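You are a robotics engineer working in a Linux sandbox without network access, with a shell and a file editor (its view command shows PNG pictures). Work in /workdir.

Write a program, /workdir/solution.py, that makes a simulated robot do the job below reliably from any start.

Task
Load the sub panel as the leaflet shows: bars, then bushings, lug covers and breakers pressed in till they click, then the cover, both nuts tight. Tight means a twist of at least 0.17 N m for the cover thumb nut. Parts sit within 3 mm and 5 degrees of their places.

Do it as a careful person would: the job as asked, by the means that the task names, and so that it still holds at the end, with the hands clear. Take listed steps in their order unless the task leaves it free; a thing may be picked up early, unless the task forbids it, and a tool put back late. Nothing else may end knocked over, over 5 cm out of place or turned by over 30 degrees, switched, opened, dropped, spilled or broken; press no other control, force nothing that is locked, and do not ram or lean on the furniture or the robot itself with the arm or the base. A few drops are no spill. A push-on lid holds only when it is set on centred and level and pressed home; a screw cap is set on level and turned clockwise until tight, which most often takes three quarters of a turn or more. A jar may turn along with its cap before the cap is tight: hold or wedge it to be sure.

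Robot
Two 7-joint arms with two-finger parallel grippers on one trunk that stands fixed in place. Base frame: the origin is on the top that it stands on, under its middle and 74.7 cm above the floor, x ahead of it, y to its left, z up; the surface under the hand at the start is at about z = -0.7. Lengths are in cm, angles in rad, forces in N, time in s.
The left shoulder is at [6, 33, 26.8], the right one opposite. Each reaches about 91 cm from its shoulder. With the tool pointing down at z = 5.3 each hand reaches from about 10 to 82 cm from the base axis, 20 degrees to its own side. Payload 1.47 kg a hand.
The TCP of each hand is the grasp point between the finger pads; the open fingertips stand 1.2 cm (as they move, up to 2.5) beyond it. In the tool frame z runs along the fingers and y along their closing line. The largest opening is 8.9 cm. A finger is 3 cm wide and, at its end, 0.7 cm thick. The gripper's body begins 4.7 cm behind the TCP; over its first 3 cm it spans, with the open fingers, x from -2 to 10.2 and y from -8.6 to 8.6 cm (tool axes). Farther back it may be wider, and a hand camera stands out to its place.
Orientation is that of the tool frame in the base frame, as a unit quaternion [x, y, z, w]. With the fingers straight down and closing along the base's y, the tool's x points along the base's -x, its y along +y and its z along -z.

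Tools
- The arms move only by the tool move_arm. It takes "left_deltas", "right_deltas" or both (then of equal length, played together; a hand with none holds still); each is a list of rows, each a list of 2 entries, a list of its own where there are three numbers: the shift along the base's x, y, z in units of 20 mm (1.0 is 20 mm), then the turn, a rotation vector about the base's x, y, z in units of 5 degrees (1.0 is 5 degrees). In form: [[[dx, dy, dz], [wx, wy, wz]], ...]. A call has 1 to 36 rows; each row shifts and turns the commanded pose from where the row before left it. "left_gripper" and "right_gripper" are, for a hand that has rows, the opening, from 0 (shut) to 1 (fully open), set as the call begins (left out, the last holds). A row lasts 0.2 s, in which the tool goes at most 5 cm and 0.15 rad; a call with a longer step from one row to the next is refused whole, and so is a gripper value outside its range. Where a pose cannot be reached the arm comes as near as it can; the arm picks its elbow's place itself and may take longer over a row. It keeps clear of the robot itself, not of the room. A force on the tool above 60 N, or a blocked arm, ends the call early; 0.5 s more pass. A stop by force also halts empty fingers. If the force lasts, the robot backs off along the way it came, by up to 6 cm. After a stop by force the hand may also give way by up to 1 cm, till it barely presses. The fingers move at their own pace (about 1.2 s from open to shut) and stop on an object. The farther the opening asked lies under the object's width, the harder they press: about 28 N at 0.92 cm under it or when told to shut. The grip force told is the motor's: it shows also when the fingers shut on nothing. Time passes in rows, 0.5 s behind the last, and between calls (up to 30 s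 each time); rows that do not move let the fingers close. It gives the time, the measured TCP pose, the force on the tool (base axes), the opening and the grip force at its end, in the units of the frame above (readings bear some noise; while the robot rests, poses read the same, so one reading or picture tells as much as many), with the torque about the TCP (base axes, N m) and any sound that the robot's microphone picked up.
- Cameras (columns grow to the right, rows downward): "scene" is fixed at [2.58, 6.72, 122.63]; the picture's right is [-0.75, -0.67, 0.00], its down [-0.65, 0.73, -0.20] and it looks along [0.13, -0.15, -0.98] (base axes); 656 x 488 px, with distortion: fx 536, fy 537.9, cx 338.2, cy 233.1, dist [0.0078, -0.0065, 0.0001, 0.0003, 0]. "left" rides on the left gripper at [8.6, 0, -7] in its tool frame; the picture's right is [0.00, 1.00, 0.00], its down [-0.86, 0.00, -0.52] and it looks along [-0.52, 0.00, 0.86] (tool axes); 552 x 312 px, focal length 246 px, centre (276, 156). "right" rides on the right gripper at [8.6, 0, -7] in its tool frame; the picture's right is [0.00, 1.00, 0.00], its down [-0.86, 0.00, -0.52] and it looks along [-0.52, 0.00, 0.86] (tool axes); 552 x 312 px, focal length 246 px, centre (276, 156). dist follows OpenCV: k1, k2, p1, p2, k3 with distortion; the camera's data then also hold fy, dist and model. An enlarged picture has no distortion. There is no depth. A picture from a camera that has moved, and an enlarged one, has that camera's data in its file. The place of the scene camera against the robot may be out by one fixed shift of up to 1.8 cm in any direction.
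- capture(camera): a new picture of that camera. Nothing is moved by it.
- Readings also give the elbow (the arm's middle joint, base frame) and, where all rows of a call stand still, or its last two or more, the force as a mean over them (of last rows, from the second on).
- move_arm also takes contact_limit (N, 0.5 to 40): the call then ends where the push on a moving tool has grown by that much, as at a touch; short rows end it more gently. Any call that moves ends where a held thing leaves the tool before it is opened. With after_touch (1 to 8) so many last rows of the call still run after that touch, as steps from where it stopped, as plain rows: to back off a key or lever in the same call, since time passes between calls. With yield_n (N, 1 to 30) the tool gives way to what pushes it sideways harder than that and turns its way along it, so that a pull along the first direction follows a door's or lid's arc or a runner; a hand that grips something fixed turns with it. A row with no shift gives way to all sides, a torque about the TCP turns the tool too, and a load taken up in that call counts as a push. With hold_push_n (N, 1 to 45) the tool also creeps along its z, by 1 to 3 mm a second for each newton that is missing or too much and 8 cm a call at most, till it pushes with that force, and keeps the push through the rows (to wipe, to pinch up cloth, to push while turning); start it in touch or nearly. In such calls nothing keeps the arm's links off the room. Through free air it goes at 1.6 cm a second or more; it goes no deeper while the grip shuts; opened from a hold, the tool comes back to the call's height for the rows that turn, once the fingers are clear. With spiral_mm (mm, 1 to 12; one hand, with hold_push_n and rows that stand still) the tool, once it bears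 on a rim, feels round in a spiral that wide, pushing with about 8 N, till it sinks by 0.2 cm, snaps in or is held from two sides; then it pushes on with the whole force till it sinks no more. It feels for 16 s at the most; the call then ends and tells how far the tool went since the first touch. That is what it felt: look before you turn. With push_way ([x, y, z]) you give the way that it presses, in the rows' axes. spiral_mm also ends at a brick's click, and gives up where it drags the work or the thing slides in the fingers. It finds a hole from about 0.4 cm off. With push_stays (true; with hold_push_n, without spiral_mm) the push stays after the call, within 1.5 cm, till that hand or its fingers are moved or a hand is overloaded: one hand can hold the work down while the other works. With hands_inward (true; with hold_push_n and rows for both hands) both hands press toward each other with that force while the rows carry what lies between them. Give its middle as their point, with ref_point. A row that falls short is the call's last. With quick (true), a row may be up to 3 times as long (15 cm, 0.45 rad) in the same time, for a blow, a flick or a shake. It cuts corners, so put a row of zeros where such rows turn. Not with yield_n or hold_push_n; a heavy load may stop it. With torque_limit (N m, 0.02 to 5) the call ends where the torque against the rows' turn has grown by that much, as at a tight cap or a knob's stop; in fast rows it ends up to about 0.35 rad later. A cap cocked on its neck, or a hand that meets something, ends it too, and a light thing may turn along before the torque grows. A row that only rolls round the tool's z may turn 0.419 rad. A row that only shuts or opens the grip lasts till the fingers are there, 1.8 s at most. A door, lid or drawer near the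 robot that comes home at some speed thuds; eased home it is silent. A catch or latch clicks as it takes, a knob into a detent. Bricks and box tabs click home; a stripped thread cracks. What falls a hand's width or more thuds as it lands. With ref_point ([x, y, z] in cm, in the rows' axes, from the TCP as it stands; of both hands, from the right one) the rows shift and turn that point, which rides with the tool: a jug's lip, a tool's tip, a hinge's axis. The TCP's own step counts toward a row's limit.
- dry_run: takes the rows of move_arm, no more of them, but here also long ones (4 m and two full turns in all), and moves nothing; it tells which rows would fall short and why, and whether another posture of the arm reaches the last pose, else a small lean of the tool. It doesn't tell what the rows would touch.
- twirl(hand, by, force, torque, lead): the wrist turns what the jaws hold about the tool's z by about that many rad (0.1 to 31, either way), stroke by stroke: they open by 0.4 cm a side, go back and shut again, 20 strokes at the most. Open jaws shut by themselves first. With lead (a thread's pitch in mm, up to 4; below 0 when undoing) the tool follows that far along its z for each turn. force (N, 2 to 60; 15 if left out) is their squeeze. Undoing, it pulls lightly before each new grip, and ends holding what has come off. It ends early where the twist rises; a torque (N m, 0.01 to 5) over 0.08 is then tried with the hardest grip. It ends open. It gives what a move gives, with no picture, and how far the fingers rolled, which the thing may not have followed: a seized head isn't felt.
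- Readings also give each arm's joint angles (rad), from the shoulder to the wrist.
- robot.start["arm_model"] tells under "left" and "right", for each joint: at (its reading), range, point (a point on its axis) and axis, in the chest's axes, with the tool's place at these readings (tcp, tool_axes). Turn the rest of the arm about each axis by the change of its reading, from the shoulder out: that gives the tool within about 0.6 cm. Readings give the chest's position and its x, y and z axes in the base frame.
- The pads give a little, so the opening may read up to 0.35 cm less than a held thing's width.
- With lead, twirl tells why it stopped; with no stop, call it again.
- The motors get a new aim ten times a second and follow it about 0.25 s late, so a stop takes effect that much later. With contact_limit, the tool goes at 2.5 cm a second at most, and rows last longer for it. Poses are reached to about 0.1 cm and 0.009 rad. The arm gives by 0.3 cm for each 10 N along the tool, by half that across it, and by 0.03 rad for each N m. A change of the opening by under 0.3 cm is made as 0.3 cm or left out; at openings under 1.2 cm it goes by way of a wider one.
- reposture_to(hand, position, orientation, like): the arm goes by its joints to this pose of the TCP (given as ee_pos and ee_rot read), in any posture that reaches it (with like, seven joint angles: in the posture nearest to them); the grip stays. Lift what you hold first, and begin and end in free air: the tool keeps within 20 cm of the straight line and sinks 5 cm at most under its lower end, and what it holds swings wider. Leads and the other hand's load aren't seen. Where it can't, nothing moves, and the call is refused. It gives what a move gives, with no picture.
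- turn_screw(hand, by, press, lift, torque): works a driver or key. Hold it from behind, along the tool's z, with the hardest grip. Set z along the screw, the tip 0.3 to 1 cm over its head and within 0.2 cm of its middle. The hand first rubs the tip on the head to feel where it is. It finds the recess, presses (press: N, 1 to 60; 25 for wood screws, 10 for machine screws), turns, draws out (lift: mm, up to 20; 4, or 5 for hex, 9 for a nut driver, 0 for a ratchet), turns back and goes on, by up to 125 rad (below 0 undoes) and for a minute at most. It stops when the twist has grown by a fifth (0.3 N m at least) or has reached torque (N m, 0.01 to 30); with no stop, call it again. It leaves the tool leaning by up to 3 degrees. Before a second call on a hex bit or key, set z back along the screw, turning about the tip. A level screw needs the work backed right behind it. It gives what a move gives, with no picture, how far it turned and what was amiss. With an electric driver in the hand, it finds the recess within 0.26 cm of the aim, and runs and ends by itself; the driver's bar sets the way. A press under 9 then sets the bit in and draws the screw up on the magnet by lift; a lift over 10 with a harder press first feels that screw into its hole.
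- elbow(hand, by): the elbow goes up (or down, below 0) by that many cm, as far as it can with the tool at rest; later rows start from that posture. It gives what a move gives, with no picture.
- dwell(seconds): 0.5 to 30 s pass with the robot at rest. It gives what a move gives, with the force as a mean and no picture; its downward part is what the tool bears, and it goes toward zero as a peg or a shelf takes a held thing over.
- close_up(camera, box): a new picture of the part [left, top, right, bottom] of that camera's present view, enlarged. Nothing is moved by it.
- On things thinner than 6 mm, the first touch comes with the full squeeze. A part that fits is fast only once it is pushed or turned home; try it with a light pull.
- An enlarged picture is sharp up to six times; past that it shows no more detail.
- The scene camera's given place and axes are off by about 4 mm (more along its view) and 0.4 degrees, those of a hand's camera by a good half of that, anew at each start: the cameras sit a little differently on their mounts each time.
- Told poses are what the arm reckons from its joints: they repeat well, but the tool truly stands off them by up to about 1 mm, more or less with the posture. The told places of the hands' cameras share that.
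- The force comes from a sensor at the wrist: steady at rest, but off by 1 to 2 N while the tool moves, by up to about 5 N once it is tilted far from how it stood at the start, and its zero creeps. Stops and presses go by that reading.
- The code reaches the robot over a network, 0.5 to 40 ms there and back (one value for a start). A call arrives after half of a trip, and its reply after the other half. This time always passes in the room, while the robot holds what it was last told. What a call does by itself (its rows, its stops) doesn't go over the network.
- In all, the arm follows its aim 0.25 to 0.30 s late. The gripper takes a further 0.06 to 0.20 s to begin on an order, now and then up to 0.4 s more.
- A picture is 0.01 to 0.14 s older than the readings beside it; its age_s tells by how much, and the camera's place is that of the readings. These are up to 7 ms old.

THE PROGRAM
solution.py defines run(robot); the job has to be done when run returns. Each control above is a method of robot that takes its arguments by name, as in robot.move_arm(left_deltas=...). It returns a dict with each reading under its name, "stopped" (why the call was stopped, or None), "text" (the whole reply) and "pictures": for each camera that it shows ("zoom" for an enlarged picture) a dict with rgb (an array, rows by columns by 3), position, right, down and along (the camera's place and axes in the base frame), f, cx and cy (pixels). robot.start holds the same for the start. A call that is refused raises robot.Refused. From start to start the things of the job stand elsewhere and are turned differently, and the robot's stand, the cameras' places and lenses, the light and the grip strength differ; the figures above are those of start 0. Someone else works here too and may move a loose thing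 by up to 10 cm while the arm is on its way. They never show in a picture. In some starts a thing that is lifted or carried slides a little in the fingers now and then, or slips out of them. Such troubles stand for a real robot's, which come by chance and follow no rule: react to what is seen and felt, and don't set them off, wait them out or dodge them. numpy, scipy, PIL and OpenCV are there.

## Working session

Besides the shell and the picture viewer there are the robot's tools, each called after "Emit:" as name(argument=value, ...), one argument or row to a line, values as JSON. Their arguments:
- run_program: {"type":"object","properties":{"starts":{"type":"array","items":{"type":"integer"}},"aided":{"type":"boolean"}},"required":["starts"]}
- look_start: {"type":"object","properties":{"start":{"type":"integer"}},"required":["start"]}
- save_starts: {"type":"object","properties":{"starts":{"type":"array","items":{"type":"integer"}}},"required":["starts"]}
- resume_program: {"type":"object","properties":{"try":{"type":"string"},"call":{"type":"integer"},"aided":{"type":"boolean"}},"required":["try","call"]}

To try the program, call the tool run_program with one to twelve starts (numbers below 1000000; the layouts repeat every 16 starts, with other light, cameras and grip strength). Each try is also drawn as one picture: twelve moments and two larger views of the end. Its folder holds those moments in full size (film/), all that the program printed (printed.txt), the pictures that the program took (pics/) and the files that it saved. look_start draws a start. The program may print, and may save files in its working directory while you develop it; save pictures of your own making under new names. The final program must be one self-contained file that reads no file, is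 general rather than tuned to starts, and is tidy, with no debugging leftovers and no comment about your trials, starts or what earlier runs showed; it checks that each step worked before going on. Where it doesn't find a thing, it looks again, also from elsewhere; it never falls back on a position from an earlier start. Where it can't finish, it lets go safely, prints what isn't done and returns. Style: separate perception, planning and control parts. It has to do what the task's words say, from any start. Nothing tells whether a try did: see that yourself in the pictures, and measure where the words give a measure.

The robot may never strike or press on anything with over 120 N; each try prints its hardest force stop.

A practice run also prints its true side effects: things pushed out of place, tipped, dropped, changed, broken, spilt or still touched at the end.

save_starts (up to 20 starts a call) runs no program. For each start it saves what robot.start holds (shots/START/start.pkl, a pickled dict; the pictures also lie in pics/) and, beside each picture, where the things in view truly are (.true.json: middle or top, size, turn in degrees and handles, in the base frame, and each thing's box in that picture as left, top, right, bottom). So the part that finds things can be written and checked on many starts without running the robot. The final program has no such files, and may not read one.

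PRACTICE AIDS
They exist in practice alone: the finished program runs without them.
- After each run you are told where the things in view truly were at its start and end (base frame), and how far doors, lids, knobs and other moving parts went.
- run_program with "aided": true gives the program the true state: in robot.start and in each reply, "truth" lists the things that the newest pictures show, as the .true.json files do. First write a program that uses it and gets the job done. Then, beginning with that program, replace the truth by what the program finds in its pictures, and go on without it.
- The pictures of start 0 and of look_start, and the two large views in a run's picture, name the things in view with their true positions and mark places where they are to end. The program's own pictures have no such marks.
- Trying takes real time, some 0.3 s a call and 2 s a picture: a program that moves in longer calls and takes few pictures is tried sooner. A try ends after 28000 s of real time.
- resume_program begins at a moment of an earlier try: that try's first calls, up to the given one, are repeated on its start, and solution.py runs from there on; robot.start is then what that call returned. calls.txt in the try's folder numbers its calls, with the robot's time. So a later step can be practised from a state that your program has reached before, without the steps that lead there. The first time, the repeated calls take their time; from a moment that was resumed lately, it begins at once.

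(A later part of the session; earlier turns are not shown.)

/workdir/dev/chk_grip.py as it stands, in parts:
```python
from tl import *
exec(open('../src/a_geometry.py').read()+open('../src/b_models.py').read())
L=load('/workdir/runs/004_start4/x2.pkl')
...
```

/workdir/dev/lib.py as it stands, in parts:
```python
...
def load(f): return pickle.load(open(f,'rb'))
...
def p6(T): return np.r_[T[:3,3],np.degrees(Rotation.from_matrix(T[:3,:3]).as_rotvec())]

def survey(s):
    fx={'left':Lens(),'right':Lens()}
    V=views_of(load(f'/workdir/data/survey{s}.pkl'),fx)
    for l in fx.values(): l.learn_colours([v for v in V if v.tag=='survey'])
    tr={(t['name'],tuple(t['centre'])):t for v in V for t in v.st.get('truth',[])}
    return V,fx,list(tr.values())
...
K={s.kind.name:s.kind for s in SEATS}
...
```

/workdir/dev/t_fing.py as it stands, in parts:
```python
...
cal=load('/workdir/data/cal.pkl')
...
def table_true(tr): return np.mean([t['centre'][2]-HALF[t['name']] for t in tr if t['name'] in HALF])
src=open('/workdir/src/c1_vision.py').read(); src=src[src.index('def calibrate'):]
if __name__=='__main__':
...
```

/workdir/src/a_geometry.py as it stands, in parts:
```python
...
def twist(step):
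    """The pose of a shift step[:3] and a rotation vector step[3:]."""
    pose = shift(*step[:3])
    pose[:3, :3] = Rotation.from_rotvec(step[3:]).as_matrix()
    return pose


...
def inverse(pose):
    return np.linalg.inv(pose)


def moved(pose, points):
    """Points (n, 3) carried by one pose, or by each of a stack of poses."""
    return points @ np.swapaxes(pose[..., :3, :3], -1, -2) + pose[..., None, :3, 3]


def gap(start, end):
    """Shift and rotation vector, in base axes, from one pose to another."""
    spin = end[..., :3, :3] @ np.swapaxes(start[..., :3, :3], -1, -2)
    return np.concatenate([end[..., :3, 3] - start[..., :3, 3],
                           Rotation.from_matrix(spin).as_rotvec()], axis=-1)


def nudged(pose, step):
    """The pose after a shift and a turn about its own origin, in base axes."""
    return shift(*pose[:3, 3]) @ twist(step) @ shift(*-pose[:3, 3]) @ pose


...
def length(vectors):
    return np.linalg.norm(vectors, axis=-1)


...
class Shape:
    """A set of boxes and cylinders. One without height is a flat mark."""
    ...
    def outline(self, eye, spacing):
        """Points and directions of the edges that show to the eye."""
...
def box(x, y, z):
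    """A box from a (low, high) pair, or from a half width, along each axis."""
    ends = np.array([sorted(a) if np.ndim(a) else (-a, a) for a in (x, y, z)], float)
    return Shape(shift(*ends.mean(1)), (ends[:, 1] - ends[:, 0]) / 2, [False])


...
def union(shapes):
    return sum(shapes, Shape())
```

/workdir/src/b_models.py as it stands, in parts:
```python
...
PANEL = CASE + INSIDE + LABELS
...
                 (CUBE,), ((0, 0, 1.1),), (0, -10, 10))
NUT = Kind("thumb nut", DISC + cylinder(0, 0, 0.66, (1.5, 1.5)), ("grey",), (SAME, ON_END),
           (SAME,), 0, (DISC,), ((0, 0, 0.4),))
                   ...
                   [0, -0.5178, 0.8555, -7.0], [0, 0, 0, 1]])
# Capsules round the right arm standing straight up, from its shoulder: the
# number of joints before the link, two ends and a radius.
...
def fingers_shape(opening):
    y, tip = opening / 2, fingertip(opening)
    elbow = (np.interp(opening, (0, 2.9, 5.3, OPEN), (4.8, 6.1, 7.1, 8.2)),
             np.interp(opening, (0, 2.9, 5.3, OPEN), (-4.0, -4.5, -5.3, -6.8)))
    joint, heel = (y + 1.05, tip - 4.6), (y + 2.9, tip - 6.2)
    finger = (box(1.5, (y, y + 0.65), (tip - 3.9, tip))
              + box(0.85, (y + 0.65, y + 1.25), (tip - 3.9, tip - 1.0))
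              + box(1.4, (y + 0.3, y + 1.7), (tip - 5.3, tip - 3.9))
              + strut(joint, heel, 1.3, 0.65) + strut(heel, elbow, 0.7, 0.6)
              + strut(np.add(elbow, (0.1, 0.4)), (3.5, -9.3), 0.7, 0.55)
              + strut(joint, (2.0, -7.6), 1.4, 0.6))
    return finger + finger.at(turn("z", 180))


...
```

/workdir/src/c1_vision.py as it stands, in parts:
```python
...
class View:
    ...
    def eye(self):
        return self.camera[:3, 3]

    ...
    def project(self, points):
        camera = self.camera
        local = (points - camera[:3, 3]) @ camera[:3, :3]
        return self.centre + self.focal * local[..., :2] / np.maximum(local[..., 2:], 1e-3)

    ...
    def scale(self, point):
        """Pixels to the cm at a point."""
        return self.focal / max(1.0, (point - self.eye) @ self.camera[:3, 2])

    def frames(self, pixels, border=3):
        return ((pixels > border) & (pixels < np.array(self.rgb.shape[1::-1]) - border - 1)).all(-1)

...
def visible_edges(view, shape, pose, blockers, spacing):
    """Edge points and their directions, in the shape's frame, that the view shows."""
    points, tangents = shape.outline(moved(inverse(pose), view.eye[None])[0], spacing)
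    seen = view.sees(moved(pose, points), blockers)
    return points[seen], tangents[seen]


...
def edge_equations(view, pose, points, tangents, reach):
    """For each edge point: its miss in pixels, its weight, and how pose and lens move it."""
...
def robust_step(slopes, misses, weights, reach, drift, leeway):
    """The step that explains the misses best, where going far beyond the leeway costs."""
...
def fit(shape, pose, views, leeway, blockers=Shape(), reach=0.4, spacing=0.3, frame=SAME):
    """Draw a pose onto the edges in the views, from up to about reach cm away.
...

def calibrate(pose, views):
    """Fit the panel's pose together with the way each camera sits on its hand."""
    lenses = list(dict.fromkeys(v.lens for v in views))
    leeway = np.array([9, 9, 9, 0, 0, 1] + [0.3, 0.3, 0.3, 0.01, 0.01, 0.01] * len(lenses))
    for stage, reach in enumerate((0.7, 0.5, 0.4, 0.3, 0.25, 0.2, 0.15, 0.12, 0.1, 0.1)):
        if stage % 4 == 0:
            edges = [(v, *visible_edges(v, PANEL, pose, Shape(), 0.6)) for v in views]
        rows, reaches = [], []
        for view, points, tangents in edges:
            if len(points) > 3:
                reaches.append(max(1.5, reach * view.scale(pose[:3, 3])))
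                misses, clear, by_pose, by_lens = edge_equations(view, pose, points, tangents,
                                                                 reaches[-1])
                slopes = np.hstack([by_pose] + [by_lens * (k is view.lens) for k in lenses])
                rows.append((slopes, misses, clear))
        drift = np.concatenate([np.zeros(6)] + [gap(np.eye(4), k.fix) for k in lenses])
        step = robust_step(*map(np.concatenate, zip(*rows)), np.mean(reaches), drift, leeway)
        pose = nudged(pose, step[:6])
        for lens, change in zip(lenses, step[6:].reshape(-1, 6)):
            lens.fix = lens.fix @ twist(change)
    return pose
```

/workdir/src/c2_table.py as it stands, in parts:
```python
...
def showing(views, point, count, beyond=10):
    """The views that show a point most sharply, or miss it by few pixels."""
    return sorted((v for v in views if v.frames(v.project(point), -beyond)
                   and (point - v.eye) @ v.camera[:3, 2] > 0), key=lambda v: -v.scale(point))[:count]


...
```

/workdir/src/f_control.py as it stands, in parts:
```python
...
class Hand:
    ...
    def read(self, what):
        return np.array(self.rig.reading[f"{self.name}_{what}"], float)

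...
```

View /workdir/pics/a.png

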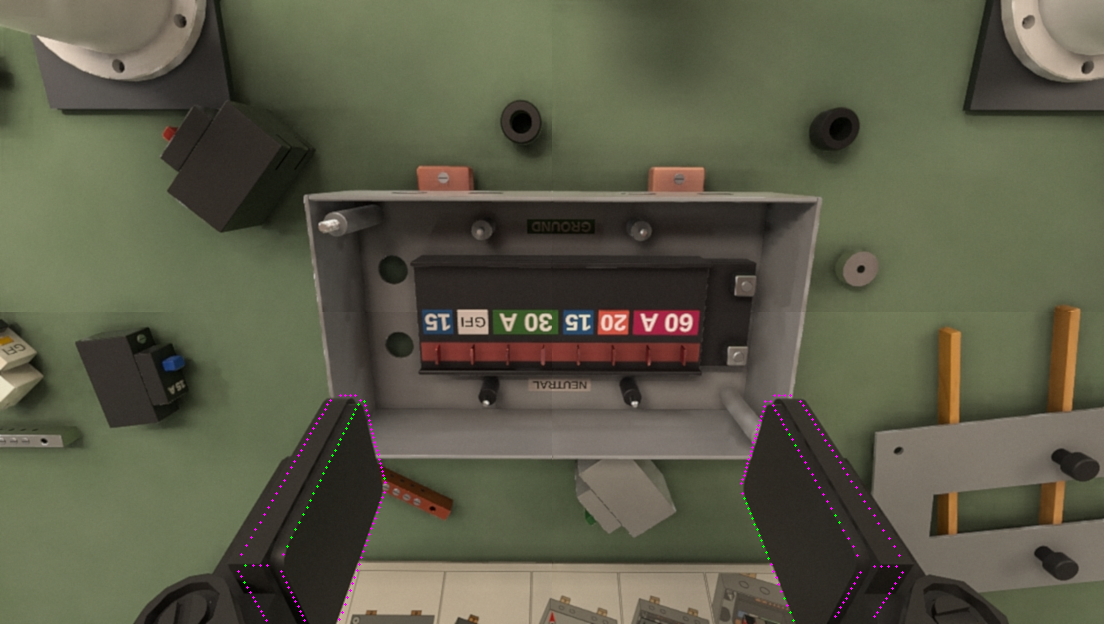

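```bash
cd /workdir; python3 - <<'E'
p='src/b_models.py'; s=open(p).read()
s=s.replace('''# Capsules round''','''# The pads of the fully open fingers, as the camera sees them.
PADS = union(box(1.47, (4.47 * s, 5.27 * s), (-2.6, 1.15)) for s in (-1, 1))
# Capsules round''').replace("box(1.5, (y, y + 0.65), (tip - 3.9, tip))\n              + box(0.85, (y + 0.65,","box(1.5, (y, y + 0.75), (tip - 3.9, tip))\n              + box(0.85, (y + 0.75,")
open(p,'w').write(s)
p='src/c1_vision.py'; s=open(p).read()
a=s.index('def calibrate(')
s=s[:a]+'''def calibrate(pose, views):
    """Fit the panel's pose together with the way each camera sits on its hand.

    The panel shows how a camera is turned, the open fingers beside it where it is.
    """
    lenses = list(dict.fromkeys(v.lens for v in views))
    leeway = np.array([9, 9, 9, 0, 0, 1] + [0.3, 0.3, 0.3, 0.01, 0.01, 0.01] * len(lenses))
    pads = []
    for view in views:
        points, tangents = PADS.outline(moved(inverse(view.tool), view.eye[None])[0], 0.4)
        seen = view.frames(view.project(moved(view.tool, points))) & (points[:, 2] > -2.4)
        pads.append((view, points[seen], tangents[seen], False))
    for stage, reach in enumerate((0.7, 0.5, 0.4, 0.3, 0.25, 0.2, 0.15, 0.12, 0.1, 0.1)):
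        if stage % 4 == 0:
            edges = [(v, *visible_edges(v, PANEL, pose, Shape(), 0.6), True) for v in views]
        rows, reaches = [], []
        for view, points, tangents, on_panel in edges + pads * (stage > 2):
            if len(points) > 3:
                owner = pose if on_panel else view.tool
                reaches.append(max(1.5, 0.8 * reach * view.scale(owner[:3, 3])))
                misses, clear, by_pose, by_lens = edge_equations(view, owner, points, tangents,
                                                                 reaches[-1])
                slopes = np.hstack([by_pose * on_panel] + [by_lens * (k is view.lens) for k in lenses])
                rows.append((slopes, misses, clear * (1 if on_panel else PW)))
        drift = np.concatenate([np.zeros(6)] + [gap(np.eye(4), k.fix) for k in lenses])
        step = robust_step(*map(np.concatenate, zip(*rows)), np.mean(reaches), drift, leeway)
        pose = nudged(pose, step[:6])
        for lens, change in zip(lenses, step[6:].reshape(-1, 6)):
            lens.fix = lens.fix @ twist(change)
    return pose


PW = 0.3
'''
open(p,'w').write(s)
E
cd dev; cat > t_cal2.py <<'E'
from t_fing import *
KN={'cover thumb nut':NUT,'yellow lug cover':LUG_COVER}
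for pw in map(float,sys.argv[1:]):
  lib.PW=pw; E=[]; F=[]; out={}
  for s in range(16,32):
    if s==27: continue
    V,fx,tr=survey(s); P=nudged(cal[s][0],np.array([0.1,0.1,0.2,0,0,0.003]))
    P=calibrate(P,V); out[s]=(P,{h:l.fix for h,l in fx.items()})
    sc=load(f'/workdir/data/scene{s}.pkl'); d=[]
    for n,T in sc['parts']:
        if 'breaker' in n or n=='lug cover':
            k=K[n]; T=T.copy(); T2,sup=fit(k.shape,T,showing(V,T[:3,3],8),(1,1,1,0,0,0.1),reach=0.3); c=(T2@k.middle)[:3,3]
            t=min(tr,key=lambda t:length(t['centre']-c)); d.append(c-t['centre'])
    E.append(np.r_[P[2,3]-table_true(tr),np.median(d,0)]); F+=[p6(l.fix) for l in fx.values()]
  E=np.array(E); print(pw,'mean',E.mean(0),'std',E.std(0),'fix mean',np.mean(F,0),'std',np.std(F,0),flush=True)
  pickle.dump(out,open(f'/tmp/cal_{pw}.pkl','wb'))
E
(python3 t_cal2.py 0 1 > /tmp/a.txt 2>&1 &); python3 t_cal2.py 0.1 0.3; sleep 8; cat /tmp/a.txt
```

```text
0.1 mean [-0.056 -0.017  0.016 -0.068] std [0.051 0.029 0.043 0.058] fix mean [-0.092  0.003 -0.06  -0.005  0.015  0.052] std [0.165 0.157 0.256 0.189 0.148 0.149]
0.3 mean [-0.053 -0.019  0.014 -0.064] std [0.053 0.026 0.042 0.057] fix mean [-0.09   0.008 -0.068  0.003  0.014  0.049] std [0.164 0.132 0.255 0.144 0.156 0.152]
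0.0 mean [-0.058 -0.017  0.018 -0.068] std [0.049 0.029 0.044 0.056] fix mean [-0.092  0.006 -0.055 -0.     0.015  0.051] std [0.168 0.158 0.254 0.198 0.152 0.15 ]
1.0 mean [-0.041 -0.02   0.015 -0.052] std [0.056 0.027 0.041 0.051] fix mean [-0.076  0.001 -0.089 -0.007 -0.001  0.048] std [0.17  0.121 0.258 0.133 0.164 0.15 ]
```

```bash
cd /workdir; ls; ls src dev; wc -l src/*; cat src/a_geometry.py src/b_models.py
```

```text
__pycache__
data
dev
mont.py
pics
runs
shots
solution.py
src
start0
dev:
V1.pkl
cal4.pkl
chk_grip.py
dims.py
harness.py
kin0.py
kin1.py
lib.py
mk.sh
pole.py
q.py
sh.py
t_cal.py
t_cal2.py
t_cam.py
t_col.py
t_det.py
t_fing.py
t_kin.py
t_leaf.py
t_map.py
t_parts.py
t_plan.py
t_seg.py
tl.py
tri1.py
x1.py
x2.py
x3.py
x4.py
x5.py
x6.py
x_base.py
y1.py
y2.py
y3.py
y_m.py

src:
a_geometry.py
b_models.py
c1_vision.py
c2_table.py
c9_scene.py
d_motion.py
e_grasp.py
f_control.py
g_skills.py
h_job.py
  241 src/a_geometry.py
  216 src/b_models.py
  282 src/c1_vision.py
  200 src/c2_table.py
   58 src/c9_scene.py
  245 src/d_motion.py
  216 src/e_grasp.py
  123 src/f_control.py
   70 src/g_skills.py
   90 src/h_job.py
 1741 total
"""Load the sub panel: bars, bushings, lug covers, breakers, cover and nuts.

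The file has five parts: geometry and models, perception, planning, control,
and the job itself. Lengths are in cm, forces in N, poses are 4 x 4 matrices
in the base frame unless a name or comment says otherwise.
"""
import heapq
import itertools
from dataclasses import dataclass, field
from functools import cached_property, lru_cache

import cv2
import numpy as np
from scipy import ndimage
from scipy.spatial.transform import Rotation

RANDOM = np.random.default_rng(0)


class Trouble(Exception):
    """A step did not work out; the caller may try it another way."""


class Lost(Trouble):
    """The part in question is not where it was thought to be."""


# =============================================================================
# Geometry
# =============================================================================

def shift(x=0.0, y=0.0, z=0.0):
    pose = np.eye(4)
    pose[:3, 3] = x, y, z
    return pose


def twist(step):
    """The pose of a shift step[:3] and a rotation vector step[3:]."""
    pose = shift(*step[:3])
    pose[:3, :3] = Rotation.from_rotvec(step[3:]).as_matrix()
    return pose


def turn(axis, degrees):
    step = np.zeros(6)
    step[3 + "xyz".index(axis)] = np.radians(degrees)
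    return twist(step)


def inverse(pose):
    return np.linalg.inv(pose)


def moved(pose, points):
    """Points (n, 3) carried by one pose, or by each of a stack of poses."""
    return points @ np.swapaxes(pose[..., :3, :3], -1, -2) + pose[..., None, :3, 3]


def gap(start, end):
    """Shift and rotation vector, in base axes, from one pose to another."""
    spin = end[..., :3, :3] @ np.swapaxes(start[..., :3, :3], -1, -2)
    return np.concatenate([end[..., :3, 3] - start[..., :3, 3],
                           Rotation.from_matrix(spin).as_rotvec()], axis=-1)


def nudged(pose, step):
    """The pose after a shift and a turn about its own origin, in base axes."""
    return shift(*pose[:3, 3]) @ twist(step) @ shift(*-pose[:3, 3]) @ pose


def raised(pose, height):
    return shift(z=height) @ pose


def heading(pose):
    """Direction of the pose's x axis on the table, in degrees."""
    return np.degrees(np.arctan2(pose[1, 0], pose[0, 0]))


def length(vectors):
    return np.linalg.norm(vectors, axis=-1)


def spread(half, spacing):
    """Evenly spaced values from -half to half, both ends included."""
    return np.linspace(-half, half, int(np.ceil(2 * half / spacing)) + 1)


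class Shape:
    """A set of boxes and cylinders. One without height is a flat mark."""

    def __init__(self, poses=(), halves=(), rounds=()):
        self.poses = np.reshape(poses, (-1, 4, 4))
        self.halves = np.reshape(halves, (-1, 3)).astype(float)
        self.rounds = np.array(rounds, bool).reshape(-1)

    def __add__(self, other):
        return Shape(np.concatenate([self.poses, other.poses]),
                     np.concatenate([self.halves, other.halves]),
                     np.concatenate([self.rounds, other.rounds]))

    def __getitem__(self, index):
        return Shape(self.poses[index], self.halves[index], self.rounds[index])

    def at(self, pose):
        return Shape(pose @ self.poses, self.halves, self.rounds)

    def grown(self, margin):
        solid = self.halves[:, 2] > 0
        return Shape(self.poses[solid], self.halves[solid] + margin, self.rounds[solid])

    def near(self, point, reach):
        """Only the solids that may come within reach of a point."""
        local = np.einsum("ki,kij->kj", point - self.poses[:, :3, 3], self.poses[:, :3, :3])
        return self[length(np.maximum(np.abs(local) - self.halves, 0)) < reach]

    def cut(self, height):
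        """The solids that reach through a height, drawn out far above and below it."""
        rise = np.abs(self.poses[:, 2, :3])
        through = np.abs(self.poses[:, 2, 3] - height) < (rise * self.halves).sum(1)
        upright = rise[:, 2] > 0.9
        return Shape(self.poses[through], (self.halves + 50 * (rise > 0.9))[through],
                     (self.rounds & upright)[through])

    def solids(self):
        for pose, half, is_round in zip(self.poses, self.halves, self.rounds):
            if half[2] > 0:
                yield pose, half, is_round

    def distance(self, points, reach=10.0):
        """Signed distance of each point from the solids, at most reach."""
        flat = points.reshape(-1, 3).astype(np.float32).T.copy()
        nearest = np.full(flat.shape[1], reach, np.float32)
        for pose, half, is_round in self.solids():
            bound = np.abs(pose[:3, :3]) @ half + reach
            close = np.flatnonzero((np.abs(flat[0] - np.float32(pose[0, 3])) < bound[0])
                                   & (np.abs(flat[1] - np.float32(pose[1, 3])) < bound[1])
                                   & (np.abs(flat[2] - np.float32(pose[2, 3])) < bound[2]))
            local = pose[:3, :3].T @ (flat[:, close] - pose[:3, 3:])
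            over = np.abs(local) - half[:, None]
            if is_round:
                over = np.stack([np.hypot(local[0], local[1]) - half[0], over[2]])
            outside = np.sqrt((np.maximum(over, 0) ** 2).sum(0))
            nearest[close] = np.minimum(nearest[close], outside + np.minimum(over.max(0), 0))
        return nearest.reshape(points.shape[:-1])

    def hides(self, eye, points):
        """Whether a solid lies between the eye and each point."""
        hidden = np.zeros(len(points), bool)
        for pose, half, is_round in self.solids():
            origin = (eye - pose[:3, 3]) @ pose[:3, :3]
            rays = ((points - eye) @ pose[:3, :3]).T + 1e-9
            near = (-np.sign(rays) * half[:, None] - origin[:, None]) / rays
            far = (np.sign(rays) * half[:, None] - origin[:, None]) / rays
            enter, leave = np.maximum(near.max(0), 0), np.minimum(far.min(0), 1)
            if is_round:
                square = rays[0] ** 2 + rays[1] ** 2
                middle = -(origin[:2] @ rays[:2]) / square
                root = middle ** 2 - (origin[:2] @ origin[:2] - half[0] ** 2) / square
                root = np.sqrt(np.maximum(root, 0))
                enter, leave = np.maximum(enter, middle - root), np.minimum(leave, middle + root)
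            hidden |= enter < leave
        return hidden

    def skin(self, spacing):
        """Points all over the surfaces of the solids."""
        parts = []
        for pose, half, is_round in self.solids():
            grid = np.stack(np.meshgrid(*[spread(h, spacing) for h in half]), -1).reshape(-1, 3)
            grid = grid[(np.abs(grid) > half - 1e-6).any(1)]
            if is_round:
                grid[:, :2] *= np.minimum(1, half[0] / (length(grid[:, :2]) + 1e-9))[:, None]
            parts.append(moved(pose, grid))
        return np.concatenate(parts)

    def outline(self, eye, spacing):
        """Points and directions of the edges that show to the eye."""
        points, tangents = [], []
        for pose, half, is_round in zip(self.poses, self.halves, self.rounds):
            edges = cylinder_edges if is_round else box_edges
            for spots, tangent in edges(half, (eye - pose[:3, 3]) @ pose[:3, :3], spacing):
                points.append(moved(pose, spots))
                tangents.append(np.broadcast_to(tangent, spots.shape) @ pose[:3, :3].T)
        if not points:
            return np.zeros((0, 3)), np.zeros((0, 3))
        points, tangents = np.concatenate(points), np.concatenate(tangents)
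        free = ~self.grown(-0.02).hides(eye, points)
        return points[free], tangents[free]


def stations(half, spacing):
    """Places along an edge that keep clear of its ends."""
    count = max(1, int(round(2 * half / spacing)))
    return (np.arange(count) + 0.5 - count / 2) * 2 * max(half - 0.1, half / 2) / count


def box_edges(half, eye, spacing):
    for axis in range(3):
        first, second = (axis + 1) % 3, (axis + 2) % 3
        for signs in itertools.product((-1, 1), repeat=2):
            corner = np.zeros(3)
            corner[[first, second]] = np.array(signs)
            if half[2] == 0:
                shows = corner[2] > 0 and eye[2] > 0
            else:
                shows = (corner * eye > half)[[first, second]].any()
            if shows and half[axis] > 0.2:
                tangent = np.eye(3)[axis]
                yield corner * half + stations(half[axis], spacing)[:, None] * tangent, tangent


def cylinder_edges(half, eye, spacing):
    radius, up = half[0], np.array([0.0, 0.0, 1.0])
    angles = np.linspace(0, 2 * np.pi, max(8, int(2 * np.pi * radius / spacing)), endpoint=False)
    out = np.stack([np.cos(angles), np.sin(angles), 0 * angles], 1)
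    for sign in (1, -1) if half[2] else (1,):
        shows = (sign * eye[2] > half[2]) | ((out @ eye > radius) & (half[2] > 0))
        yield out[shows] * radius + sign * half[2] * up, np.cross(up, out[shows])
    away = np.hypot(eye[0], eye[1])
    if half[2] > 0.2 and away > 2 * radius:
        for sign in (1, -1):
            angle = np.arctan2(eye[1], eye[0]) + sign * np.arccos(radius / away)
            foot = radius * np.array([np.cos(angle), np.sin(angle), 0])
            yield foot + stations(half[2], spacing)[:, None] * up, up


def box(x, y, z):
    """A box from a (low, high) pair, or from a half width, along each axis."""
    ends = np.array([sorted(a) if np.ndim(a) else (-a, a) for a in (x, y, z)], float)
    return Shape(shift(*ends.mean(1)), (ends[:, 1] - ends[:, 0]) / 2, [False])


def cylinder(x, y, diameter, z):
    return Shape(shift(x, y, np.mean(z)), [diameter / 2, diameter / 2, (z[1] - z[0]) / 2], [True])


def union(shapes):
    return sum(shapes, Shape())


# =============================================================================
# Models: the panel, its parts and the robot
# =============================================================================
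# The panel's frame lies on the table under its middle. Its x runs along the
# row of breakers, away from the lugs; its y points to the neutral bar.

FLOOR, PAN, RIM = 2.1, 4.5, 8.9
PITCH = 2.54
PIN_X, PIN_Y, POST_TOP = 5.5, 6.3, 4.5
HOLE_X, HOLE_Y = 12.6, 3.0
LUG_X, LUG_Y, LUG_FOOT = -12.78, 2.6, 3.9
STUDS, STUD_TOP = ((-13.6, 7.1), (13.6, -7.1)), 10.6
COVER_THICK, KNOB_Y = 0.25, 5.0
SHOULDER, FACE = 4.2, 5.6
LABEL_Y = (-0.61, 1.21)
# The row of breakers: each label, its middle in pitches and its poles.
WAYS = (("60 A", -3.0, 2), ("20 A", -1.5, 1), ("15 A", -0.5, 1),
        ("30 A", 1.0, 2), ("GFI", 2.5, 1), ("15 A", 3.5, 1))

LABELS = union(box((x * PITCH - n * PITCH / 2 + 0.19, x * PITCH + n * PITCH / 2 - 0.19),
                   LABEL_Y, (PAN, PAN)) for _, x, n in WAYS)
CASE = union([box(15.25, (8.5 * s, 8.75 * s), (FLOOR - 0.2, RIM)) for s in (-1, 1)]
             + [box((15.0 * s, 15.25 * s), 8.75, (FLOOR - 0.2, RIM)) for s in (-1, 1)]
             + [box(15.0, 8.5, (FLOOR - 0.2, FLOOR))])
BATTENS = union(box((7 * s, 11 * s), 10.85, (0, FLOOR - 0.25)) for s in (-1, 1))
INSIDE = union(
    [box(10.35, 3.9, (FLOOR, PAN)), box((-13.55, -10.35), 3.9, (FLOOR, LUG_FOOT))]
    + [box(10.35, (3.9 * s, 4.15 * s), (FLOOR, 5.3)) for s in (-1, 1)]
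    + [box((x * PITCH - 0.07, x * PITCH + 0.07), (2.03, 3.25), (PAN, 5.6))
       for x in np.arange(-3.5, 4)]
    + [cylinder(PIN_X * a, PIN_Y * b, d, z) for a in (-1, 1) for b in (-1, 1)
       for d, z in ((1.4, (FLOOR, POST_TOP)), (0.5, (POST_TOP, 5.7)))]
    + [box((LUG_X - 0.7, LUG_X + 0.7), (LUG_Y * s - 0.7, LUG_Y * s + 0.7), (LUG_FOOT, 5.3))
       for s in (-1, 1)]
    + [cylinder(HOLE_X, HOLE_Y * s, 2.2, (FLOOR, FLOOR)) for s in (-1, 1)]
    + [cylinder(x, y, d, z) for x, y in STUDS
       for d, z in ((1.4, (FLOOR, RIM)), (0.6, (RIM, STUD_TOP)))])
PANEL = CASE + INSIDE + LABELS

# The leaflet's frame lies under the middle of its front edge, x pointing behind it.
LEAFLET_FACE = box((0, 29.7), 21.0, (-0.2, 0)).at(turn("y", -62))
LEAFLET = LEAFLET_FACE + box((7, 19.5), 16.0, (0, 12)) + box((0.5, 19.5), 21.0, (0, 1))


# How paints show: red and blue against green, then lightness against the table, all as logs.
PAINTS = {"black": (0, 0, -0.8), "grey": (0, 0, 0.2), "white": (0, 0, 0.65),
          "copper": (0.5, -0.45, 0.1), "yellow": (0.26, -1.4, 0.5), "red": (1.0, -0.2, -0.1),
          "orange": (0.62, -0.67, 0.1), "blue": (-0.38, 0.58, -0.15), "green": (-0.5, -0.42, -0.5)}


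@dataclass(frozen=True, eq=False)
class Kind:
    """A kind of part. Its frame lies under its middle when it stands as it will in the panel."""

    name: str
    shape: Shape
    paints: tuple   # the colours of its first solids
    rests: tuple    # the turns from upright into each outline that it can show on the table
    twins: tuple    # the turns about its middle that change that outline little
    folds: int      # how many ways round it fits its place; 0 if any way does
    faces: tuple    # boxes and cylinders that the fingers may take across their y
    holds: tuple    # places (x, y, z) for the fingertips that leave it free to go into the panel
    leans: tuple = (0,)     # and the angles by which the fingers may lean there

    @cached_property
    def middle(self):
        points = self.shape.skin(1.0)
        return shift(*(points.min(0) + points.max(0)) / 2)

    def lying(self, attitude):
        """Its pose in that attitude with its middle over the origin and its lowest point at 0."""
        pose = attitude @ inverse(self.middle)
        return raised(pose, -moved(pose, self.shape.skin(0.5))[:, 2].min())

    @cached_property
    def spins(self):
        """The turns about its z that make no difference to it."""
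        return np.array([turn("z", a) for a in range(0, 360, 360 // (self.folds or 36))])

    def is_usual(self, pose):
        """Whether it lies as such parts mostly do: in its first rest, or the mirror of it."""
        return pose[2, 2] > -0.5 and abs(pose[2, :3] @ self.rests[0][2, :3]) > 0.9

    def lookalikes(self, pose):
        return [pose @ self.middle @ twin @ inverse(self.middle) for twin in self.twins]


SAME, QUARTER = np.eye(4), turn("z", 90)
ON_SIDE, ON_END, OVER = turn("y", 90), turn("x", 90), turn("x", 180)


def breaker(name, poles, body, toggle, extra=Shape()):
    """The slot that takes the stab is at the +y end; the toggle is nearer the other."""
    side = poles * PITCH / 2 - 0.05
    block, crown = box(side, 3.78, (0, SHOULDER)), box(side, 2.18, (SHOULDER, FACE))
    shape = block + box(side - 0.7, (-1.2, -0.4), (FACE, 6.6)) + crown + extra
    faces = (crown, block, box(3.78, side, (0, SHOULDER)).at(QUARTER),
             box(side, (0, FACE), (-2.18, -0.8)).at(ON_END))
    return Kind(name, shape, (body, toggle), (ON_SIDE, SAME, ON_END), (SAME, turn("z", 180)), 1,
                faces, ((max(0.0, 1.7 - side), 0, SHOULDER + 0.15),))


def bar(name, metal):
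    block = box(7.0, 0.55, (0, 1.6))
    holes = union(cylinder(PIN_X * s, 0, 0.6, (0.8, 0.8)) for s in (-1, 1))
    slots = union(box((x - 0.25, x + 0.25), 0.05, (1.6, 1.6)) for x in range(-4, 5))
    return Kind(name, block + slots + (holes + holes.at(OVER)).at(shift(z=0.8)), (metal,), (SAME, ON_END), (SAME, OVER), 2,
                (block, box(7.0, (0, 1.6), 0.55).at(ON_END)), tuple((x, 0, 0.7) for x in (0, -2, 2)))


NEUTRAL_BAR, GROUND_BAR = bar("neutral bar", "grey"), bar("ground bar", "copper")
BREAKERS = {"60 A": breaker("60 A breaker", 2, "black", "red"),
            "30 A": breaker("30 A breaker", 2, "grey", "green"),
            "20 A": breaker("20 A breaker", 1, "grey", "orange"),
            "15 A": breaker("15 A breaker", 1, "black", "blue"),
            "GFI": breaker("GFI breaker", 1, "white", "black", cylinder(0, 0.3, 0.7, (FACE, 5.85)))}
HEAD, CUBE, DISC = cylinder(0, 0, 2.9, (0.8, 2.3)), box(1.05, 1.05, (0, 2.1)), cylinder(0, 0, 2.6, (0, 1.5))
BUSHING = Kind("bushing", HEAD + cylinder(0, 0, 2.15, (0, 0.8)) + cylinder(0, 0, 1.7, (2.3, 2.3))
               + cylinder(0, 0, 1.7, (0, 0)).at(OVER), ("black",), (SAME, ON_END, OVER),
               (SAME, OVER), 0, (HEAD,), ((0, 0, 1.55),), (0, -10, 10))
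LUG_COVER = Kind("lug cover", CUBE + box(0.75, 0.75, (0, 0)).at(OVER), ("yellow",),
                 (SAME,), (SAME, OVER, *(turn(a, d) for a in "xy" for d in (-90, 90))), 4,
                 (CUBE,), ((0, 0, 1.1),), (0, -10, 10))
NUT = Kind("thumb nut", DISC + cylinder(0, 0, 0.66, (1.5, 1.5)), ("grey",), (SAME, ON_END),
           (SAME,), 0, (DISC,), ((0, 0, 0.4),))
KNOBS = tuple(cylinder(0, KNOB_Y * s, 2.17, (1.4, 2.5)) for s in (-1, 1))
COVER = Kind("cover", union(
    [box(15.55, 9.05, (0, COVER_THICK)), *KNOBS, box(10.2, 2.35, (COVER_THICK, COVER_THICK))]
    + [cylinder(0, KNOB_Y * s, 1.35, (COVER_THICK, 1.4)) for s in (-1, 1)]
    + [cylinder(x, y, 0.82, (COVER_THICK, COVER_THICK)) for x, y in STUDS]),
    ("grey", "black"), (SAME,), (SAME,), 2, KNOBS[:1], ((0, -KNOB_Y, COVER_THICK + 0.1),))


@dataclass(frozen=True, eq=False)
class Seat:
    """A place in the panel for a part."""

    kind: Kind
    pose: np.ndarray    # in the panel's frame
    lead: float         # how far above its place the part first meets the panel
    clicks: bool = False
    proud: float = 0.0  # how far above its place it is let go, to be pressed home from above


# The steps of the leaflet, in their order.
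SEATS = (Seat(NEUTRAL_BAR, shift(0, PIN_Y, POST_TOP), 1.2),
         Seat(GROUND_BAR, shift(0, -PIN_Y, POST_TOP), 1.2),
         *(Seat(BUSHING, shift(HOLE_X, y, FLOOR - 0.8), 0.8, True, 0.4) for y in (HOLE_Y, -HOLE_Y)),
         *(Seat(LUG_COVER, shift(LUG_X, y, LUG_FOOT), 1.5, True, 0.3) for y in (LUG_Y, -LUG_Y)),
         *(Seat(BREAKERS[label], shift(x * PITCH, 0, PAN), 1.0, True) for label, x, _ in WAYS),
         Seat(COVER, shift(z=RIM), 2.3),
         *(Seat(NUT, shift(x, y, RIM + COVER_THICK), STUD_TOP - RIM - COVER_THICK) for x, y in STUDS))

# What belongs to the robot's stand: the camera mast and the arms' base plates.
MAST = (cylinder(0, 0, 11.0, (-2, 9)) + box((-11, 7.5), 3.0, (9, 12))
        + cylinder(0, 0, 5.0, (0, 70)).at(shift(-0.5, 0, 11) @ turn("y", -12))
        + box((-24, 0), 9.0, (70, 92)))
PLATES = union(box((-4, 13.6), (26.4 * s, 39.6 * s), (-2, 0))
               + cylinder(6, 33 * s, 12.8, (0, 1.2)) for s in (-1, 1))
COLUMNS = union(cylinder(6, 33 * s, 11.0, (0, 32)) for s in (-1, 1))

OPEN = 8.88
CAMERA = np.array([[0, -0.8555, -0.5178, 8.6], [1, 0, 0, 0],
                   [0, -0.5178, 0.8555, -7.0], [0, 0, 0, 1]])
# The pads of the fully open fingers, as the camera sees them.
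PADS = union(box(1.47, (4.47 * s, 5.27 * s), (-2.6, 1.15)) for s in (-1, 1))
# Capsules round the right arm standing straight up, from its shoulder: the
# number of joints before the link, two ends and a radius.
LINKS = ((0, (0, 0, -22), (0, 0, -11), 5.0),
         (1, (0, 0, -11), (0, 0, 0), 5.0), (1, (0, 0, 0), (0, 5, 0), 5.2),
         (2, (0, 8.5, 0), (0, 8.5, 11), 5.2), (2, (0, 8.5, 11), (0, 0, 15), 5.0),
         (3, (0, 0, 17), (5, 0, 28.5), 5.0), (3, (5.25, 0, 29.3), (5.25, -4, 29.3), 5.0),
         (4, (5.25, -8.5, 29.3), (-1, -8, 39), 4.6), (4, (-1, -8, 39), (-2.5, 0, 42), 4.6),
         (4, (-2.5, 0, 42), (-2.5, 0, 49), 4.5),
         (5, (-2.5, 0, 49), (-2.5, -6.5, 58), 3.6), (5, (-2.5, -6.5, 58), (-2.5, -6, 63.5), 4.0),
         (6, (-2.5, -4, 63.5), (-2.5, 0, 63.5), 4.6), (6, (-2.5, 0, 63.5), (-10.1, 0, 62), 4.5),
         (6, (-10.1, 0, 61), (-10.1, 0, 71), 4.3))


def fingertip(opening):
    """How far the fingertips stand beyond the TCP; they swing on 5.5 cm links."""
    return np.sqrt(5.5 ** 2 - (opening / 2 - 0.89) ** 2) - 3.0


def strut(start, end, half_x, half_thick):
    """A box between two (y, z) places of the tool frame."""
    (y, z), along = np.add(start, end) / 2, np.subtract(end, start)
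    angle = np.degrees(np.arctan2(along[1], along[0]))
    return box(half_x, length(along) / 2, half_thick).at(shift(0, y, z) @ turn("x", angle))


def fingers_shape(opening):
    y, tip = opening / 2, fingertip(opening)
    elbow = (np.interp(opening, (0, 2.9, 5.3, OPEN), (4.8, 6.1, 7.1, 8.2)),
             np.interp(opening, (0, 2.9, 5.3, OPEN), (-4.0, -4.5, -5.3, -6.8)))
    joint, heel = (y + 1.05, tip - 4.6), (y + 2.9, tip - 6.2)
    finger = (box(1.5, (y, y + 0.75), (tip - 3.9, tip))
              + box(0.85, (y + 0.75, y + 1.25), (tip - 3.9, tip - 1.0))
              + box(1.4, (y + 0.3, y + 1.7), (tip - 5.3, tip - 3.9))
              + strut(joint, heel, 1.3, 0.65) + strut(heel, elbow, 0.7, 0.6)
              + strut(np.add(elbow, (0.1, 0.4)), (3.5, -9.3), 0.7, 0.55)
              + strut(joint, (2.0, -7.6), 1.4, 0.6))
    return finger + finger.at(turn("z", 180))


HOUSING = (box(2.6, 5.2, (-8.0, -4.7)) + box(3.5, 5.2, (-15.0, -8.0))
           + box((-5.7, -3.3), 1.7, (-11.8, -7.8)))
CAMERA_CASE = box(1.3, 1.3, (-2.7, -0.2)).at(CAMERA) + box((3.5, 8), 0.6, (-12, -8.5))


@lru_cache(maxsize=None)
def gripper_points(opening, spacing=0.8):
    return np.concatenate([fingers_shape(opening).skin(spacing), HOUSING.skin(2 * spacing),
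                           CAMERA_CASE.skin(2 * spacing)])
```

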